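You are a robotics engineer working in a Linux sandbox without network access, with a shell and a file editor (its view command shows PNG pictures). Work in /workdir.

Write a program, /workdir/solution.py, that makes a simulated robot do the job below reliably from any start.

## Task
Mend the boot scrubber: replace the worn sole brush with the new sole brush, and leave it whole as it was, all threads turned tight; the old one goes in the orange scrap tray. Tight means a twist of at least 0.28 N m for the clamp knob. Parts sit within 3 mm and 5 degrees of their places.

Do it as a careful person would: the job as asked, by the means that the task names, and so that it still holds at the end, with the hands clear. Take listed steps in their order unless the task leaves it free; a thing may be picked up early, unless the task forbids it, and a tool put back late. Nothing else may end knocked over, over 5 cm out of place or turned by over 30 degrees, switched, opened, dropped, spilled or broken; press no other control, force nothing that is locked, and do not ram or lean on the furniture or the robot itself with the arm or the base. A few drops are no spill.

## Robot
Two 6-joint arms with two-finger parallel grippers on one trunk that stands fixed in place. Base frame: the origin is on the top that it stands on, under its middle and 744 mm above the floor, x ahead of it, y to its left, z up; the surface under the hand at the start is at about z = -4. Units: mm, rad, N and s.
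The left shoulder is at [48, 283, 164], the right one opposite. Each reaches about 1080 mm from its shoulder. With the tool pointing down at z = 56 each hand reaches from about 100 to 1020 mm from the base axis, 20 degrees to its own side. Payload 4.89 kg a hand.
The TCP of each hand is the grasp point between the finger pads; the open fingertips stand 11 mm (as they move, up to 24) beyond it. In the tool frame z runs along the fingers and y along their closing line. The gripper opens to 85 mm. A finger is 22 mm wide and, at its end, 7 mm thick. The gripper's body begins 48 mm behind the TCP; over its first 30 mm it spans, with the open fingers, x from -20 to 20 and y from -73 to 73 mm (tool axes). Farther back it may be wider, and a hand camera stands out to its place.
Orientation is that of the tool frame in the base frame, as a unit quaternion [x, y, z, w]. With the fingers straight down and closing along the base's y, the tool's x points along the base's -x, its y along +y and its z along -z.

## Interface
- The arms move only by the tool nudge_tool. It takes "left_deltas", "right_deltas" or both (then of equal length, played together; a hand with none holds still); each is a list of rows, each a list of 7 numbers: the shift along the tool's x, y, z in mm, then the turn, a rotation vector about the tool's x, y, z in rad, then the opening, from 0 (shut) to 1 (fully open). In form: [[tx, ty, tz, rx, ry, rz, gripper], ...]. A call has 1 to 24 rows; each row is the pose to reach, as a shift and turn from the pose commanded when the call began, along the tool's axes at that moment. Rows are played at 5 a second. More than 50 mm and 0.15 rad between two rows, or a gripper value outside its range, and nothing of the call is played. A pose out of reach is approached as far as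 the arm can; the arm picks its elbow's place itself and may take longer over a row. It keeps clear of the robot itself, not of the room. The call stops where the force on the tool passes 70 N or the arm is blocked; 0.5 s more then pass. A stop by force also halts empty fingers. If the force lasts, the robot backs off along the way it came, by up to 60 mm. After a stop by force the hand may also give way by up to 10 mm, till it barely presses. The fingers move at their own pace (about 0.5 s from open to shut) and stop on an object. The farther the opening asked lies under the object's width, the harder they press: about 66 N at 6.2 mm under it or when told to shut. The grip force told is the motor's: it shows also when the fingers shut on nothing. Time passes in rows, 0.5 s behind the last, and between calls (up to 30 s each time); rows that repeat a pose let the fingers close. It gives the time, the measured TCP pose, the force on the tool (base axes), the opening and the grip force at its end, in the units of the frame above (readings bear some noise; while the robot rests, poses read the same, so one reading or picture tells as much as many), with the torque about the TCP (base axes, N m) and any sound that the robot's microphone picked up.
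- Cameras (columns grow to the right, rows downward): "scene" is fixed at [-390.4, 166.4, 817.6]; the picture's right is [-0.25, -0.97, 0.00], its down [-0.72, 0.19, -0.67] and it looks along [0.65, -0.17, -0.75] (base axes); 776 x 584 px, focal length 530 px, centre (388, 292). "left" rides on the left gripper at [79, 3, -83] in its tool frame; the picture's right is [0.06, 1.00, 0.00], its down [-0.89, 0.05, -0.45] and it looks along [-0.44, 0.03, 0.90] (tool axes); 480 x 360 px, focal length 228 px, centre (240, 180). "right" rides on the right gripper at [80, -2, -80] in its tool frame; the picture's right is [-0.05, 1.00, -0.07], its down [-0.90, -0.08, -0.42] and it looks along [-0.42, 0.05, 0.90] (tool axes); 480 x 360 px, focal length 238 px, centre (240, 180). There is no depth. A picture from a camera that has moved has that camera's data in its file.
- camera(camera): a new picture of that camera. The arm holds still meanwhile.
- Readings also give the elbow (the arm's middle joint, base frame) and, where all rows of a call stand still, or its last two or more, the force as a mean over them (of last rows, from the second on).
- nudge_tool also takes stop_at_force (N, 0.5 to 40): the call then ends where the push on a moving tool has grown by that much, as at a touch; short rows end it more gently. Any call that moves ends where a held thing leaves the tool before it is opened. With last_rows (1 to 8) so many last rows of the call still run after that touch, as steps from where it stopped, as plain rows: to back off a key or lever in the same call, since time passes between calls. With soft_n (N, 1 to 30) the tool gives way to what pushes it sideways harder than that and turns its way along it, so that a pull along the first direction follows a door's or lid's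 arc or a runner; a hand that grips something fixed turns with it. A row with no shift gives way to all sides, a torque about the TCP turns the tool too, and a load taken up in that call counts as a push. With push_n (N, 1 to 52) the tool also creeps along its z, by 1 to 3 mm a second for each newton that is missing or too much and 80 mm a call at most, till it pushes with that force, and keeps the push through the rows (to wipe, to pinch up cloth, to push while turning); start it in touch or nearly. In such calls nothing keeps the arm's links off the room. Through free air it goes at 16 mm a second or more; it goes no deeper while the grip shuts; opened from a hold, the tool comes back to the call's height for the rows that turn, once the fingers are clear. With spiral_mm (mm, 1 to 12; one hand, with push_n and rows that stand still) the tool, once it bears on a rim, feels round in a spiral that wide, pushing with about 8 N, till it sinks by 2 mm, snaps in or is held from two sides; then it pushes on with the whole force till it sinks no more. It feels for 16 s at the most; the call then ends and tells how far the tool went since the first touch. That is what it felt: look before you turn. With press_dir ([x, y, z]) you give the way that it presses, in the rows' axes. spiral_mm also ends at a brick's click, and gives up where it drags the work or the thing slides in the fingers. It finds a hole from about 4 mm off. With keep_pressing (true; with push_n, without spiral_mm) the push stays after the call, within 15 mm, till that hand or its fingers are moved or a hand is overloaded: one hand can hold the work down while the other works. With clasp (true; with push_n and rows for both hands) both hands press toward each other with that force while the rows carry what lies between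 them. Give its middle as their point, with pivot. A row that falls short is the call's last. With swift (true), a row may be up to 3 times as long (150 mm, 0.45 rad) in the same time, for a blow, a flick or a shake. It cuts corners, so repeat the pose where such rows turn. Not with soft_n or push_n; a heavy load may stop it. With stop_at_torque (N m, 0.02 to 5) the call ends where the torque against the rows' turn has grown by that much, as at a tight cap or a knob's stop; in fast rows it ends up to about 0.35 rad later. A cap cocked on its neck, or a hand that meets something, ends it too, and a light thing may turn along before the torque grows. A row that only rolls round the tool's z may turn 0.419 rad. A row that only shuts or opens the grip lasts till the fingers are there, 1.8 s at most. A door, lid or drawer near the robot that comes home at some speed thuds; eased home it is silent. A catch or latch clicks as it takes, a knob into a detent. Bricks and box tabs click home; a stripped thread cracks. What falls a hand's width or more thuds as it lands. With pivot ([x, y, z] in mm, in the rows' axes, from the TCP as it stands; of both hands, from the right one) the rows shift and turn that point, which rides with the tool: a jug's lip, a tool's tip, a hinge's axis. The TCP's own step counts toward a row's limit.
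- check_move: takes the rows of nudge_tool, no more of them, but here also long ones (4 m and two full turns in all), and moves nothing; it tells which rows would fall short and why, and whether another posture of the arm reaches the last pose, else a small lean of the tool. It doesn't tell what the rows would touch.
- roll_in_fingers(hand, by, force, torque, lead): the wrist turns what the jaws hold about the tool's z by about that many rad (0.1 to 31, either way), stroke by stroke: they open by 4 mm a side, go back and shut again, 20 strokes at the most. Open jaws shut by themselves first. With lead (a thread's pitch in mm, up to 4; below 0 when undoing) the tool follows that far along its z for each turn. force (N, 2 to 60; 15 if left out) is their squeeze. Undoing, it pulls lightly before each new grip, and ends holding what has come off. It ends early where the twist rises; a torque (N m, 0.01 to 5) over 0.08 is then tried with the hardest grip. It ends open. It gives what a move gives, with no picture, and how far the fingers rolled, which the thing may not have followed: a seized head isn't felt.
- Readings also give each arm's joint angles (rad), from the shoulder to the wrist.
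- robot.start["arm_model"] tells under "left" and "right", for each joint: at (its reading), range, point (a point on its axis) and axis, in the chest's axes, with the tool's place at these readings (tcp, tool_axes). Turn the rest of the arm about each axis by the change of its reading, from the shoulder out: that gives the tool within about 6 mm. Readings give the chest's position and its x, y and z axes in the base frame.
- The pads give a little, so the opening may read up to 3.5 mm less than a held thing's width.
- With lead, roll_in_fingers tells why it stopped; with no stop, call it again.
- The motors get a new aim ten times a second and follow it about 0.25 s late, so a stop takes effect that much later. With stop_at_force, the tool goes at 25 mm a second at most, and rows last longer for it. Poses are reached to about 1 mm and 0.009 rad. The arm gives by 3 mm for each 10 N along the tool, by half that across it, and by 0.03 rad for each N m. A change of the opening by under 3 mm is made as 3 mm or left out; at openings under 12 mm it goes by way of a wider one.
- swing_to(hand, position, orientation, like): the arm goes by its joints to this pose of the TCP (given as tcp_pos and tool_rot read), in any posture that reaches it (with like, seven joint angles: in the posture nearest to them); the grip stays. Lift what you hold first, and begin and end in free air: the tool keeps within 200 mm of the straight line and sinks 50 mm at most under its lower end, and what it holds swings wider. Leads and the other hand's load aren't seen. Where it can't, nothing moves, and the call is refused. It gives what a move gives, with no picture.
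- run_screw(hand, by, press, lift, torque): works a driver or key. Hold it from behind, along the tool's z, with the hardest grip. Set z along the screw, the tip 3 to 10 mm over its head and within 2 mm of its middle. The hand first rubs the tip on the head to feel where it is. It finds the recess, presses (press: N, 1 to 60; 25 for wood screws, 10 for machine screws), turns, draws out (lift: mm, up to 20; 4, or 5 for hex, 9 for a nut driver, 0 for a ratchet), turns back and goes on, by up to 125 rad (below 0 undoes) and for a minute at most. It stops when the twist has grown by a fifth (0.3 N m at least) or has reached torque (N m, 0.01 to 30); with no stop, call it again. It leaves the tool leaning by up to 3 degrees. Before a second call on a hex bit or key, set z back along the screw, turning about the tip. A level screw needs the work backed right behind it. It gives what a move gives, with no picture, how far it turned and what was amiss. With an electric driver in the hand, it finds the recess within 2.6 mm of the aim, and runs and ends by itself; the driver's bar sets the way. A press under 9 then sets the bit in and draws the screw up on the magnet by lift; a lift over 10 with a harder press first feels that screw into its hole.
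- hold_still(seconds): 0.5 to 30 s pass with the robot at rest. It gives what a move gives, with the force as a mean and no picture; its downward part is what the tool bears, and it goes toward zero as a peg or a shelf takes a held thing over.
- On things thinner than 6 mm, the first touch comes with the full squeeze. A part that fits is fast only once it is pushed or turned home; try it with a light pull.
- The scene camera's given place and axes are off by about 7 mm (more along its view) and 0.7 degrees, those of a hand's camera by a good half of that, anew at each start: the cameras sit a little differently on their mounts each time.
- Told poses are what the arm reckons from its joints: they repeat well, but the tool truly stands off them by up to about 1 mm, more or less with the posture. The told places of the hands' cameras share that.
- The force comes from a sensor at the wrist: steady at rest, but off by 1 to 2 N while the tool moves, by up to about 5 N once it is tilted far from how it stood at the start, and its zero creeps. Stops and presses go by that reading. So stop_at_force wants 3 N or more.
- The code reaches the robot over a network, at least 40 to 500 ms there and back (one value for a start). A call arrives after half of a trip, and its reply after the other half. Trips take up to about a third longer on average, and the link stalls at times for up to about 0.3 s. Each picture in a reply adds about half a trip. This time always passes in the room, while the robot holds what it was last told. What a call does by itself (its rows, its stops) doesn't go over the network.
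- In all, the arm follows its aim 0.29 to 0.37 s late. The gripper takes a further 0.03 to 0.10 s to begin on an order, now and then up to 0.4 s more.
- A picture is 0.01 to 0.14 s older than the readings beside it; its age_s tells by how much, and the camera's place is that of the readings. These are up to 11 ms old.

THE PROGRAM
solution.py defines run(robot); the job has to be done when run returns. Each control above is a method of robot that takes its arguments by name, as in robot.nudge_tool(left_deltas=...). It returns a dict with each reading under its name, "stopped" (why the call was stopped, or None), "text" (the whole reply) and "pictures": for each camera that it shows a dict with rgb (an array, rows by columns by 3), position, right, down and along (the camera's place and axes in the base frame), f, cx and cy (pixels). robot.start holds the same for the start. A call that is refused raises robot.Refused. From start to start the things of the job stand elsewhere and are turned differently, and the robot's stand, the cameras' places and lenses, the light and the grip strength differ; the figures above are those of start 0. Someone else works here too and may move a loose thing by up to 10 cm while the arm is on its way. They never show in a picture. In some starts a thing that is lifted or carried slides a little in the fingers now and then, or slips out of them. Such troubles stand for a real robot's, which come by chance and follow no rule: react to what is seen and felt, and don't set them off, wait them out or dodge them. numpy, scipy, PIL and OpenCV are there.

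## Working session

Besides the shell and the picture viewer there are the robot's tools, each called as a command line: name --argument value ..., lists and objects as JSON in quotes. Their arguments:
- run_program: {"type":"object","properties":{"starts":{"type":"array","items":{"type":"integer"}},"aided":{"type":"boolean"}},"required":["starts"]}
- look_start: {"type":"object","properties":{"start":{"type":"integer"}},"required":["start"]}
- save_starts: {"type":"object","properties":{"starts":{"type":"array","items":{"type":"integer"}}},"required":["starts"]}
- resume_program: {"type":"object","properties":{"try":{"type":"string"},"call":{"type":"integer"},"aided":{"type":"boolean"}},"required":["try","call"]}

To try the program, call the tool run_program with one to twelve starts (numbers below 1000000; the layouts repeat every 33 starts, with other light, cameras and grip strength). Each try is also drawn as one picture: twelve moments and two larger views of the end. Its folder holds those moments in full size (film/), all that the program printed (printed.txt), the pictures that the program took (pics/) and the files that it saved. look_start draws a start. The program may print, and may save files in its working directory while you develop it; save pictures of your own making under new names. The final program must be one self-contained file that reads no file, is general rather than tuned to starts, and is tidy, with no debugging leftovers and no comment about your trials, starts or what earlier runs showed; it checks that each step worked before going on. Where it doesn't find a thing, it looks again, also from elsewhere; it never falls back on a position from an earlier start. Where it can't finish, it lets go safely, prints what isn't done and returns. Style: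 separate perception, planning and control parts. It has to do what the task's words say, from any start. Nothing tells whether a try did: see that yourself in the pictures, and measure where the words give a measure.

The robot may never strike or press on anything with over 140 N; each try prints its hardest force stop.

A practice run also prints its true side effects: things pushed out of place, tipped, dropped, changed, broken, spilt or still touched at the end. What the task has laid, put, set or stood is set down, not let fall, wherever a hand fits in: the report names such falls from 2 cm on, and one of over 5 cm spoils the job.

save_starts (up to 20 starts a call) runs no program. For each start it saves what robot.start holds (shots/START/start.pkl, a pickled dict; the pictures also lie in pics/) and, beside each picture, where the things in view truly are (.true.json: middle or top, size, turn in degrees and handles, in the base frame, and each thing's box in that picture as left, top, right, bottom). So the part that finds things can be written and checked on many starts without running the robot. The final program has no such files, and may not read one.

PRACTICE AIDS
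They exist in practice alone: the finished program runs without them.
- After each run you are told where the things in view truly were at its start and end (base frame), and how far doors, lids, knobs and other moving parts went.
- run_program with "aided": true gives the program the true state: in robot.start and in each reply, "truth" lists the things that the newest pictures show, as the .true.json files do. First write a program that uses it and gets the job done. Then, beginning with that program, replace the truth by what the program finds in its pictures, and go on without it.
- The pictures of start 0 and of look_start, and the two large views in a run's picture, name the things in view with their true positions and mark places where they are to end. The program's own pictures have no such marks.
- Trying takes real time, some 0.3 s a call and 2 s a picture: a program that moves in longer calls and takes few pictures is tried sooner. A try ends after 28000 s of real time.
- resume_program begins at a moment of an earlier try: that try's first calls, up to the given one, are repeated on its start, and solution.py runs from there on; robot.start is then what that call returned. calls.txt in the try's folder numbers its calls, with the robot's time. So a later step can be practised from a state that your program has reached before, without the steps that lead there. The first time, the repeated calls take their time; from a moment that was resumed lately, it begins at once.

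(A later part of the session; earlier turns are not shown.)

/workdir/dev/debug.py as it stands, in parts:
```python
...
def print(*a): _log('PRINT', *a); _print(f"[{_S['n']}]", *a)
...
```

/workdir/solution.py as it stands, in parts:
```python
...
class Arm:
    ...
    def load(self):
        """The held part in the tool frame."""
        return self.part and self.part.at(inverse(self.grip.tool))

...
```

run_program --starts '[1036,1037,1038,1039,1040,1041,1042,1043,1044,1045,1046,1047]'

```text
start 1036: the program ran to its end; ended at 897 s after 361 calls; force stops 0; side effects: none; picture: runs/042_start1036/film.png
truly, at the start (base frame, mm): scrubber base middle [287.0, -127.0, 61.0], turned -108.0 degrees; scraper frame middle [287.0, -127.0, 41.0], turned -108.0 degrees; side brush middle [313.0, -46.0, 66.0], turned -108.0 degrees; side brush middle [261.0, -208.0, 66.0], turned 72.0 degrees; clamp knob middle [318.0, -30.0, 119.0], turned 137.0 degrees; clamp knob middle [256.0, -225.0, 117.0], turned -108.0 degrees; worn sole brush middle [287.0, -127.0, 30.0], turned -108.0 degrees; orange scrap tray top [282.0, 186.0, 3.0], turned -123.0 degrees; scrubber leaflet middle [510.0, -239.0, 123.0], turned -100.0 degrees; scrap tray middle [282.0, 186.0, 17.0], turned -123.0 degrees
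truly, at the end (base frame, mm): scrubber base middle [287.0, -127.0, 61.0], turned -108.0 degrees; new sole brush middle [287.0, -128.0, 30.0], turned -108.0 degrees; scraper frame middle [286.0, -128.0, 41.0], turned -108.0 degrees; side brush middle [312.0, -46.0, 66.0], turned -108.0 degrees; side brush middle [261.0, -207.0, 66.0], turned 72.0 degrees; clamp knob middle [318.0, -30.0, 117.0], turned 13.0 degrees; clamp knob middle [255.0, -225.0, 117.0], turned 74.0 degrees; worn sole brush middle [284.0, 187.0, 22.0], turned -33.0 degrees; orange scrap tray top [282.0, 186.0, 3.0], turned -123.0 degrees; scrubber leaflet middle [510.0, -239.0, 123.0], turned -100.0 degrees; scrap tray middle [282.0, 186.0, 17.0], turned -123.0 degrees
Trying again: the frame slipped out of the fingers.
A clamp knob is tightened to 0.62 N m.
A clamp knob is tightened to 0.62 N m.

start 1037: the program ran to its end; ended at 941 s after 357 calls; force stops 0; side effects: none; picture: runs/042_start1037/film.png
truly, at the start (base frame, mm): scrubber base middle [258.0, -169.0, 62.0], turned -96.0 degrees; new sole brush middle [427.0, -459.0, 16.0], turned -11.0 degrees; scraper frame middle [258.0, -169.0, 41.0], turned -96.0 degrees; side brush middle [268.0, -78.0, 68.0], turned -96.0 degrees; side brush middle [248.0, -261.0, 68.0], turned 84.0 degrees; clamp knob middle [270.0, -59.0, 124.0], turned -131.0 degrees; clamp knob middle [246.0, -280.0, 124.0], turned -122.0 degrees; worn sole brush middle [258.0, -169.0, 29.0], turned -96.0 degrees; orange scrap tray top [276.0, 123.0, -1.0], turned -132.0 degrees; scrubber leaflet middle [585.0, -181.0, 129.0], turned -96.0 degrees; scrap tray middle [276.0, 123.0, 13.0], turned -132.0 degrees
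truly, at the end (base frame, mm): scrubber base middle [258.0, -169.0, 62.0], turned -96.0 degrees; new sole brush middle [258.0, -169.0, 29.0], turned -96.0 degrees; scraper frame middle [258.0, -169.0, 41.0], turned -96.0 degrees; side brush middle [267.0, -78.0, 68.0], turned -96.0 degrees; side brush middle [248.0, -260.0, 68.0], turned 84.0 degrees; clamp knob middle [270.0, -59.0, 123.0], turned -14.0 degrees; clamp knob middle [246.0, -280.0, 123.0], turned 43.0 degrees; worn sole brush middle [278.0, 124.0, 20.0], turned -42.0 degrees; orange scrap tray top [276.0, 123.0, -1.0], turned -132.0 degrees; scrubber leaflet middle [585.0, -181.0, 129.0], turned -96.0 degrees
Trying again: the side brush slipped out of the fingers.
A clamp knob is tightened to 0.60 N m.
A clamp knob is tightened to 0.57 N m.

start 1038: the program ran to its end; ended at 753 s after 340 calls; force stops 0; side effects: none; picture: runs/042_start1038/film.png
truly, at the start (base frame, mm): scrubber base middle [256.0, 12.0, 61.0], turned -83.0 degrees; new sole brush middle [432.0, -268.0, 18.0], turned -140.0 degrees; scraper frame middle [256.0, 12.0, 41.0], turned -83.0 degrees; side brush middle [245.0, 97.0, 67.0], turned -83.0 degrees; side brush middle [267.0, -74.0, 67.0], turned 97.0 degrees; clamp knob middle [243.0, 115.0, 120.0], turned 88.0 degrees; clamp knob middle [270.0, -91.0, 120.0], turned 123.0 degrees; worn sole brush middle [256.0, 12.0, 30.0], turned -83.0 degrees; orange scrap tray top [251.0, 283.0, 2.0], turned -52.0 degrees; scrubber leaflet middle [580.0, 61.0, 124.0], turned -76.0 degrees
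truly, at the end (base frame, mm): scrubber base middle [256.0, 12.0, 61.0], turned -83.0 degrees; new sole brush middle [256.0, 12.0, 30.0], turned 97.0 degrees; scraper frame middle [256.0, 11.0, 41.0], turned -83.0 degrees; side brush middle [246.0, 97.0, 67.0], turned -83.0 degrees; side brush middle [266.0, -74.0, 67.0], turned 97.0 degrees; clamp knob middle [243.0, 115.0, 118.0], turned 60.0 degrees; clamp knob middle [269.0, -92.0, 118.0], turned 143.0 degrees; worn sole brush middle [250.0, 283.0, 22.0], turned 38.0 degrees; orange scrap tray top [251.0, 283.0, 2.0], turned -52.0 degrees; scrap tray middle [251.0, 283.0, 15.0], turned -52.0 degrees
A clamp knob is tightened to 0.57 N m.
A clamp knob is tightened to 0.65 N m.

start 1039: the program ran to its end; ended at 945 s after 353 calls; force stops 0; side effects: none; picture: runs/042_start1039/film.png
truly, at the start (base frame, mm): scrubber base middle [211.0, -106.0, 53.0], turned -86.0 degrees; new sole brush middle [392.0, -338.0, 11.0], turned -68.0 degrees; scraper frame middle [211.0, -106.0, 34.0], turned -86.0 degrees; side brush middle [205.0, -24.0, 58.0], turned -86.0 degrees; side brush middle [216.0, -189.0, 58.0], turned 94.0 degrees; clamp knob middle [204.0, -7.0, 108.0], turned -86.0 degrees; clamp knob middle [217.0, -206.0, 110.0], turned 146.0 degrees; worn sole brush middle [211.0, -106.0, 23.0], turned -86.0 degrees; orange scrap tray top [305.0, 194.0, -4.0], turned -74.0 degrees; scrubber leaflet middle [590.0, -191.0, 132.0], turned -86.0 degrees
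truly, at the end (base frame, mm): scrubber base middle [209.0, -106.0, 53.0], turned -86.0 degrees; new sole brush middle [209.0, -107.0, 23.0], turned -86.0 degrees; scraper frame middle [209.0, -107.0, 34.0], turned -86.0 degrees; side brush middle [204.0, -25.0, 58.0], turned -86.0 degrees; side brush middle [214.0, -189.0, 58.0], turned 93.0 degrees; clamp knob middle [203.0, -7.0, 108.0], turned -106.0 degrees; clamp knob middle [216.0, -206.0, 108.0], turned -125.0 degrees; worn sole brush middle [308.0, 194.0, 15.0], turned -164.0 degrees; orange scrap tray top [305.0, 194.0, -4.0], turned -74.0 degrees; scrubber leaflet middle [590.0, -191.0, 132.0], turned -86.0 degrees; scrap tray middle [305.0, 194.0, 8.0], turned -74.0 degrees
Trying again: the frame slipped out of the fingers.
A clamp knob is tightened to 0.70 N m.
A clamp knob is tightened to 0.59 N m.

start 1040: the program ran to its end; ended at 857 s after 399 calls; force stops 0; side effects: none; picture: runs/042_start1040/film.png
truly, at the start (base frame, mm): scrubber base middle [345.0, -9.0, 57.0], turned -96.0 degrees; new sole brush middle [259.0, -311.0, 15.0], turned 172.0 degrees; scraper frame middle [345.0, -9.0, 38.0], turned -96.0 degrees; side brush middle [354.0, 73.0, 62.0], turned -96.0 degrees; side brush middle [336.0, -92.0, 62.0], turned 84.0 degrees; clamp knob middle [355.0, 90.0, 112.0], turned 6.0 degrees; clamp knob middle [334.0, -109.0, 114.0], turned -123.0 degrees; worn sole brush middle [345.0, -9.0, 27.0], turned -96.0 degrees; orange scrap tray top [364.0, 232.0, 0.0], turned -92.0 degrees; scrubber leaflet middle [615.0, -87.0, 138.0], turned -80.0 degrees; scrap tray middle [364.0, 232.0, 13.0], turned -92.0 degrees
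truly, at the end (base frame, mm): scrubber base middle [344.0, -9.0, 57.0], turned -96.0 degrees; new sole brush middle [344.0, -9.0, 27.0], turned 84.0 degrees; scraper frame middle [344.0, -10.0, 38.0], turned -96.0 degrees; side brush middle [352.0, 73.0, 62.0], turned -96.0 degrees; side brush middle [335.0, -91.0, 62.0], turned 84.0 degrees; clamp knob middle [355.0, 90.0, 112.0], turned -57.0 degrees; clamp knob middle [334.0, -109.0, 112.0], turned -119.0 degrees; worn sole brush middle [366.0, 233.0, 19.0], turned -3.0 degrees; orange scrap tray top [364.0, 232.0, 0.0], turned -92.0 degrees; scrap tray middle [364.0, 232.0, 13.0], turned -92.0 degrees
Trying again: the fingers did not close on the part.
A clamp knob is tightened to 0.59 N m.
A clamp knob is tightened to 0.65 N m.

start 1041: the program ran to its end; ended at 778 s after 341 calls; force stops 0; side effects: none; picture: runs/042_start1041/film.png
truly, at the start (base frame, mm): scrubber base middle [306.0, -43.0, 53.0], turned -85.0 degrees; new sole brush middle [274.0, -269.0, 12.0], turned -33.0 degrees; scraper frame middle [306.0, -43.0, 34.0], turned -85.0 degrees; side brush middle [299.0, 39.0, 58.0], turned -85.0 degrees; side brush middle [313.0, -124.0, 58.0], turned 95.0 degrees; clamp knob middle [297.0, 56.0, 108.0], turned 99.0 degrees; clamp knob middle [315.0, -141.0, 108.0], turned -174.0 degrees; worn sole brush middle [306.0, -43.0, 23.0], turned -85.0 degrees; scrubber leaflet middle [563.0, -79.0, 120.0], turned -85.0 degrees; scrap tray middle [268.0, 209.0, 11.0], turned -80.0 degrees
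truly, at the end (base frame, mm): scrubber base middle [305.0, -43.0, 53.0], turned -85.0 degrees; new sole brush middle [306.0, -43.0, 23.0], turned -84.0 degrees; scraper frame middle [306.0, -43.0, 34.0], turned -85.0 degrees; side brush middle [297.0, 39.0, 58.0], turned -84.0 degrees; side brush middle [312.0, -124.0, 58.0], turned 95.0 degrees; clamp knob middle [296.0, 56.0, 108.0], turned -12.0 degrees; clamp knob middle [314.0, -141.0, 108.0], turned 170.0 degrees; worn sole brush middle [268.0, 211.0, 16.0], turned 11.0 degrees; orange scrap tray top [268.0, 209.0, -3.0], turned -80.0 degrees; scrap tray middle [268.0, 209.0, 11.0], turned -80.0 degrees
A clamp knob is tightened to 0.59 N m.
A clamp knob is tightened to 0.59 N m.

start 1042: the program ran to its end; ended at 751 s after 336 calls; force stops 0; side effects: none; picture: runs/042_start1042/film.png
truly, at the start (base frame, mm): scrubber base middle [186.0, 25.0, 56.0], turned -84.0 degrees; new sole brush middle [377.0, 3.0, 12.0], turned -78.0 degrees; scraper frame middle [186.0, 25.0, 36.0], turned -84.0 degrees; side brush middle [177.0, 112.0, 62.0], turned -84.0 degrees; side brush middle [195.0, -61.0, 62.0], turned 96.0 degrees; clamp knob middle [175.0, 130.0, 114.0], turned -84.0 degrees; clamp knob middle [197.0, -79.0, 114.0], turned -84.0 degrees; worn sole brush middle [186.0, 25.0, 24.0], turned -84.0 degrees; scrubber leaflet middle [540.0, 78.0, 131.0], turned -82.0 degrees
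truly, at the end (base frame, mm): scrubber base middle [185.0, 25.0, 56.0], turned -84.0 degrees; new sole brush middle [185.0, 26.0, 24.0], turned -83.0 degrees; scraper frame middle [185.0, 25.0, 36.0], turned -84.0 degrees; side brush middle [176.0, 112.0, 62.0], turned -84.0 degrees; side brush middle [193.0, -61.0, 62.0], turned 96.0 degrees; clamp knob middle [175.0, 130.0, 114.0], turned -139.0 degrees; clamp knob middle [196.0, -79.0, 114.0], turned -143.0 degrees
A clamp knob is tightened to 0.58 N m.
A clamp knob is tightened to 0.60 N m.

start 1043: the program ran to its end; ended at 848 s after 354 calls; force stops 0; side effects: none; picture: runs/042_start1043/film.png
truly, at the start (base frame, mm): scrubber base middle [292.0, -64.0, 65.0], turned -123.0 degrees; new sole brush middle [287.0, -312.0, 21.0], turned 15.0 degrees; scraper frame middle [292.0, -64.0, 45.0], turned -123.0 degrees; side brush middle [340.0, 11.0, 71.0], turned -123.0 degrees; side brush middle [244.0, -138.0, 71.0], turned 57.0 degrees; clamp knob middle [350.0, 27.0, 126.0], turned -30.0 degrees; clamp knob middle [234.0, -154.0, 124.0], turned -123.0 degrees; worn sole brush middle [292.0, -64.0, 33.0], turned -123.0 degrees; orange scrap tray top [375.0, 187.0, 4.0], turned -102.0 degrees; scrubber leaflet middle [583.0, -168.0, 141.0], turned -99.0 degrees; scrap tray middle [375.0, 187.0, 19.0], turned -102.0 degrees
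truly, at the end (base frame, mm): scrubber base middle [291.0, -63.0, 65.0], turned -123.0 degrees; new sole brush middle [292.0, -63.0, 33.0], turned -122.0 degrees; scraper frame middle [292.0, -63.0, 45.0], turned -123.0 degrees; side brush middle [339.0, 12.0, 71.0], turned -122.0 degrees; side brush middle [243.0, -138.0, 71.0], turned 57.0 degrees; clamp knob middle [349.0, 27.0, 124.0], turned -121.0 degrees; clamp knob middle [234.0, -154.0, 124.0], turned -1.0 degrees; worn sole brush middle [377.0, 188.0, 25.0], turned -12.0 degrees; orange scrap tray top [375.0, 187.0, 4.0], turned -102.0 degrees; scrap tray middle [375.0, 187.0, 19.0], turned -102.0 degrees; scrubber leaflet middle [583.0, -168.0, 141.0], turned -99.0 degrees
A clamp knob is tightened to 0.58 N m.
A clamp knob is tightened to 0.59 N m.

start 1044: the program ran to its end; ended at 725 s after 324 calls; force stops 0; side effects: none; picture: runs/042_start1044/film.png
truly, at the start (base frame, mm): scrubber base middle [367.0, -21.0, 54.0], turned -85.0 degrees; new sole brush middle [357.0, -326.0, 10.0], turned 164.0 degrees; scraper frame middle [367.0, -21.0, 34.0], turned -85.0 degrees; side brush middle [359.0, 66.0, 60.0], turned -85.0 degrees; side brush middle [375.0, -109.0, 60.0], turned 95.0 degrees; clamp knob middle [357.0, 84.0, 114.0], turned -28.0 degrees; clamp knob middle [377.0, -127.0, 114.0], turned 71.0 degrees; worn sole brush middle [367.0, -21.0, 22.0], turned -85.0 degrees; orange scrap tray top [301.0, 228.0, -6.0], turned -54.0 degrees; scrubber leaflet middle [604.0, -28.0, 114.0], turned -87.0 degrees; scrap tray middle [301.0, 228.0, 7.0], turned -54.0 degrees
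truly, at the end (base frame, mm): scrubber base middle [366.0, -21.0, 54.0], turned -85.0 degrees; new sole brush middle [366.0, -22.0, 22.0], turned 95.0 degrees; scraper frame middle [366.0, -21.0, 34.0], turned -85.0 degrees; side brush middle [357.0, 66.0, 60.0], turned -85.0 degrees; side brush middle [374.0, -108.0, 60.0], turned 96.0 degrees; clamp knob middle [357.0, 84.0, 112.0], turned -74.0 degrees; clamp knob middle [376.0, -126.0, 112.0], turned -15.0 degrees; worn sole brush middle [301.0, 227.0, 14.0], turned -143.0 degrees; orange scrap tray top [301.0, 228.0, -6.0], turned -54.0 degrees; scrap tray middle [301.0, 228.0, 7.0], turned -54.0 degrees
A clamp knob is tightened to 0.58 N m.
A clamp knob is tightened to 0.63 N m.

start 1045: the program ran to its end; ended at 892 s after 371 calls; force stops 0; side effects: none; picture: runs/042_start1045/film.png
truly, at the start (base frame, mm): scrubber base middle [229.0, -109.0, 60.0], turned -91.0 degrees; new sole brush middle [244.0, -347.0, 18.0], turned 173.0 degrees; scraper frame middle [229.0, -109.0, 41.0], turned -91.0 degrees; side brush middle [230.0, -27.0, 65.0], turned -91.0 degrees; side brush middle [228.0, -191.0, 65.0], turned 89.0 degrees; clamp knob middle [230.0, -10.0, 115.0], turned -118.0 degrees; clamp knob middle [228.0, -208.0, 114.0], turned -91.0 degrees; worn sole brush middle [229.0, -109.0, 30.0], turned -91.0 degrees; orange scrap tray top [157.0, 242.0, 3.0], turned -84.0 degrees; scrubber leaflet middle [465.0, 13.0, 133.0], turned -95.0 degrees
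truly, at the end (base frame, mm): scrubber base middle [229.0, -111.0, 60.0], turned -91.0 degrees; new sole brush middle [229.0, -111.0, 30.0], turned 89.0 degrees; scraper frame middle [230.0, -111.0, 40.0], turned -91.0 degrees; side brush middle [230.0, -30.0, 65.0], turned -91.0 degrees; side brush middle [229.0, -194.0, 65.0], turned 89.0 degrees; clamp knob middle [231.0, -12.0, 114.0], turned 146.0 degrees; clamp knob middle [228.0, -211.0, 114.0], turned 141.0 degrees; worn sole brush middle [159.0, 243.0, 22.0], turned -174.0 degrees; orange scrap tray top [158.0, 242.0, 3.0], turned -84.0 degrees
Trying again: the fingers met something on their way to the side brush.
A clamp knob is tightened to 0.67 N m.
A clamp knob is tightened to 0.67 N m.

start 1046: the program ran to its end; ended at 976 s after 350 calls; force stops 0; side effects: none; picture: runs/042_start1046/film.png
truly, at the start (base frame, mm): scrubber base middle [213.0, -28.0, 56.0], turned -63.0 degrees; new sole brush middle [258.0, -285.0, 16.0], turned 20.0 degrees; scraper frame middle [213.0, -28.0, 37.0], turned -63.0 degrees; side brush middle [177.0, 44.0, 61.0], turned -63.0 degrees; side brush middle [249.0, -100.0, 61.0], turned 117.0 degrees; clamp knob middle [169.0, 59.0, 112.0], turned 54.0 degrees; clamp knob middle [257.0, -115.0, 111.0], turned 80.0 degrees; worn sole brush middle [213.0, -28.0, 27.0], turned -63.0 degrees; orange scrap tray top [369.0, 261.0, 1.0], turned -66.0 degrees; scrubber leaflet middle [491.0, -112.0, 122.0], turned -81.0 degrees; scrap tray middle [369.0, 261.0, 15.0], turned -66.0 degrees
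truly, at the end (base frame, mm): scrubber base middle [211.0, -29.0, 56.0], turned -64.0 degrees; new sole brush middle [211.0, -30.0, 27.0], turned -64.0 degrees; scraper frame middle [210.0, -29.0, 37.0], turned -64.0 degrees; side brush middle [175.0, 43.0, 61.0], turned -64.0 degrees; side brush middle [246.0, -101.0, 61.0], turned 116.0 degrees; clamp knob middle [168.0, 58.0, 109.0], turned -94.0 degrees; clamp knob middle [253.0, -116.0, 109.0], turned -69.0 degrees; worn sole brush middle [371.0, 261.0, 20.0], turned -156.0 degrees; orange scrap tray top [369.0, 261.0, 1.0], turned -66.0 degrees; scrap tray middle [369.0, 261.0, 15.0], turned -66.0 degrees; scrubber leaflet middle [491.0, -112.0, 122.0], turned -81.0 degrees
A clamp knob is tightened to 0.59 N m.
A clamp knob is tightened to 0.68 N m.

start 1047: the program ran to its end; ended at 1004 s after 388 calls; force stops 0; side effects: none; picture: runs/042_start1047/film.png
truly, at the start (base frame, mm): scrubber base middle [222.0, -14.0, 54.0], turned -95.0 degrees; new sole brush middle [408.0, -16.0, 12.0], turned -101.0 degrees; scraper frame middle [222.0, -14.0, 35.0], turned -95.0 degrees; side brush middle [229.0, 69.0, 60.0], turned -95.0 degrees; side brush middle [216.0, -97.0, 60.0], turned 85.0 degrees; clamp knob middle [230.0, 86.0, 111.0], turned 162.0 degrees; clamp knob middle [214.0, -114.0, 110.0], turned 101.0 degrees; worn sole brush middle [222.0, -14.0, 24.0], turned -95.0 degrees; orange scrap tray top [326.0, 245.0, -3.0], turned -82.0 degrees; scrubber leaflet middle [593.0, -46.0, 119.0], turned -96.0 degrees; scrap tray middle [326.0, 245.0, 11.0], turned -82.0 degrees
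truly, at the end (base frame, mm): scrubber base middle [221.0, -16.0, 54.0], turned -95.0 degrees; new sole brush middle [222.0, -17.0, 24.0], turned 85.0 degrees; scraper frame middle [222.0, -16.0, 35.0], turned -96.0 degrees; side brush middle [230.0, 67.0, 59.0], turned -95.0 degrees; side brush middle [213.0, -98.0, 59.0], turned 85.0 degrees; clamp knob middle [230.0, 84.0, 109.0], turned 8.0 degrees; clamp knob middle [212.0, -116.0, 109.0], turned -100.0 degrees; worn sole brush middle [325.0, 246.0, 16.0], turned 8.0 degrees
Trying again: the knob has been moved.
A clamp knob is tightened to 0.58 N m.
A clamp knob is tightened to 0.57 N m.
```

```bash
cd /workdir
ls runs/042_start1042/pics | head -6; ls runs/042_start1042/pics | wc -l; python3 - <<'EOF'
import glob,json,numpy as np,cv2
from PIL import Image
out=[]
for f in sorted(glob.glob('runs/042_start1042/pics/*.png')):
    im=np.asarray(Image.open(f).convert('RGB')).astype(float)
    o=((im[...,0]>1.5*im[...,1])&(im[...,1]>1.4*im[...,2])&(im[...,0]>100)).mean()
    if o>0.015: out.append((f,round(o,3)))
print([(f[-13:],o) for f,o in out][-8:])
ims=[cv2.imread(f) for f in (max(out[-8:],key=lambda x:x[1])[0],out[-1][0])]+[cv2.resize(cv2.imread(sorted(glob.glob('runs/042_start1042/film/*'))[-1]),(480,360))]
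cv2.imwrite('view/b.png',np.hstack([cv2.resize(i,(480,360)) for i in ims]))
EOF
sed -n 100,102p runs/042_start1040/calls.txt | cut -c1-200
```

```text
000_left.json
000_left.png
000_right.json
000_right.png
000_scene.json
000_scene.png
130
[('/157_left.png', np.float64(0.022)), ('161_right.png', np.float64(0.04)), ('/198_left.png', np.float64(0.022)), ('/205_left.png', np.float64(0.03)), ('/253_left.png', np.float64(0.018)), ('/259_left.png', np.float64(0.015)), ('/270_left.png', np.float64(0.016)), ('/333_left.png', np.float64(0.033))]
100 268.0 s nudge_tool
101 269.5 s nudge_tool
102 270.8 s nudge_tool
```

View /workdir/view/b.png

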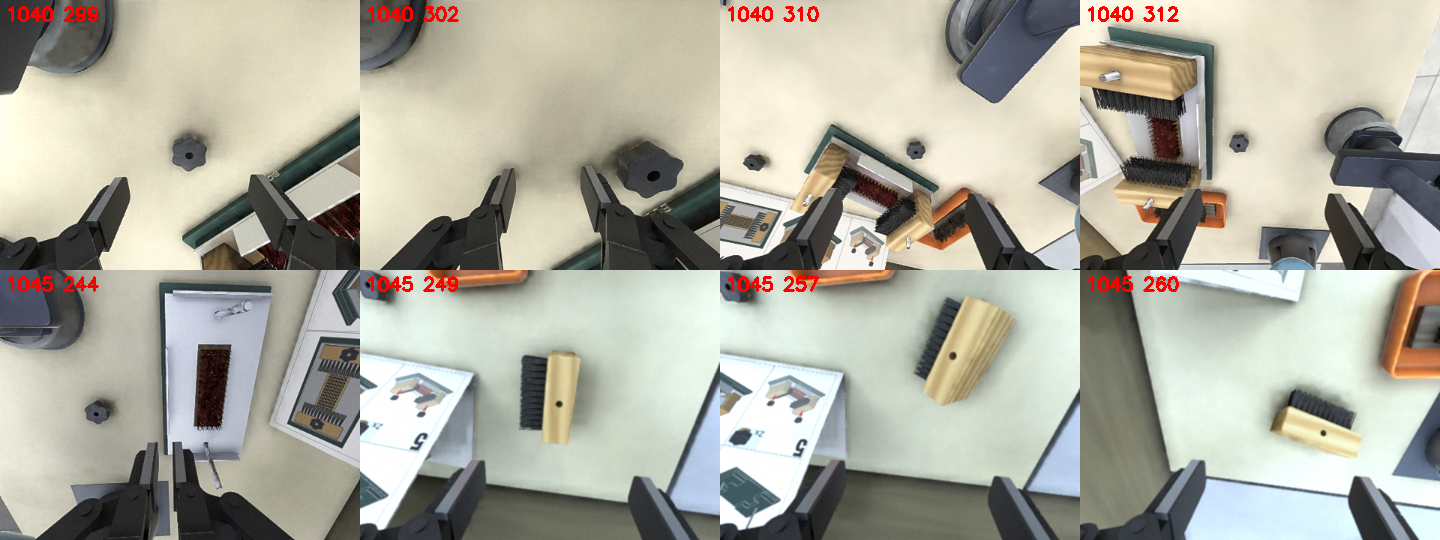

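```bash
cd /workdir; cmp solution.py runs/042_start1047/solution.py && cmp solution.py runs/041_start1024/solution.py && echo "solution.py is the file that ran in 041 and 042"; python3 - <<'EOF'
import glob,json,numpy as np,cv2
rows=[]
for r in ('1040','1045'):
    fs=sorted(glob.glob(f'runs/042_start{r}/pics/*.json'))[3:]
    cams=[json.load(open(f)) for f in fs]; n=[int(f.split('/')[-1][:3]) for f in fs]
    z=[c['position'][2] for c in cams]
    k=[i for i in range(12,len(fs)-2) if all(255<v<345 for v in z[i:i+3]) and n[i+2]-n[i]<=9 and n[i]>40 and np.ptp(z[i:i+3])<8]
    print(r,[n[i] for i in k])
    i=k[0]; rows.append(np.hstack([cv2.putText(cv2.resize(cv2.imread(f[:-4]+'png'),(360,270)),r+' '+f.split('/')[-1][:3],(5,20),0,0.6,(0,0,255),2) for f in fs[i-2:i+2]]))
    print([(n[j],np.round(cams[j]['position']).tolist()) for j in range(i-2,i+6)])
cv2.imwrite('view/b.png',np.vstack(rows))
EOF
```

```text
solution.py is the file that ran in 041 and 042
1040 [310]
[(299, [124.0, 31.0, 156.0]), (302, [126.0, 32.0, 104.0]), (310, [75.0, -90.0, 276.0]), (312, [185.0, -145.0, 276.0]), (316, [179.0, 87.0, 278.0]), (318, [171.0, 85.0, 154.0]), (323, [172.0, 84.0, 103.0]), (326, [172.0, 84.0, 153.0])]
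1045 [257]
[(244, [169.0, -30.0, 271.0]), (249, [319.0, 361.0, 293.0]), (257, [279.0, 348.0, 281.0]), (260, [406.0, 232.0, 283.0]), (263, [399.0, 473.0, 281.0]), (265, [212.0, 278.0, 233.0]), (270, [240.0, 351.0, 136.0]), (275, [239.0, 351.0, 261.0])]
```

View /workdir/view/b.png

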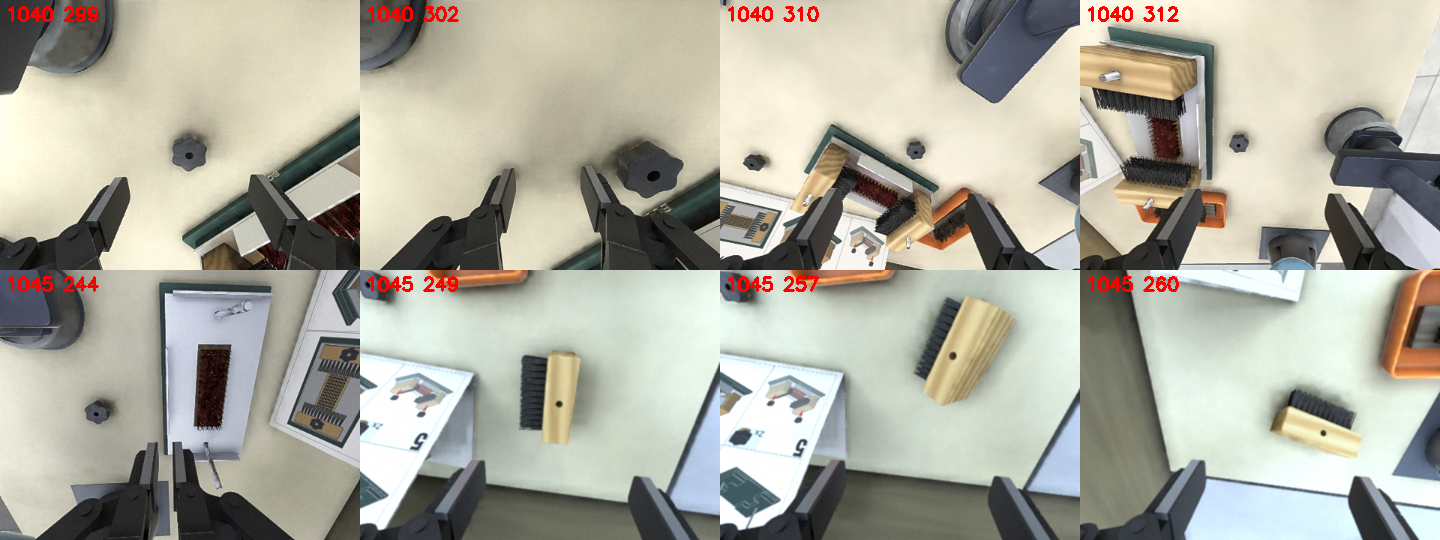

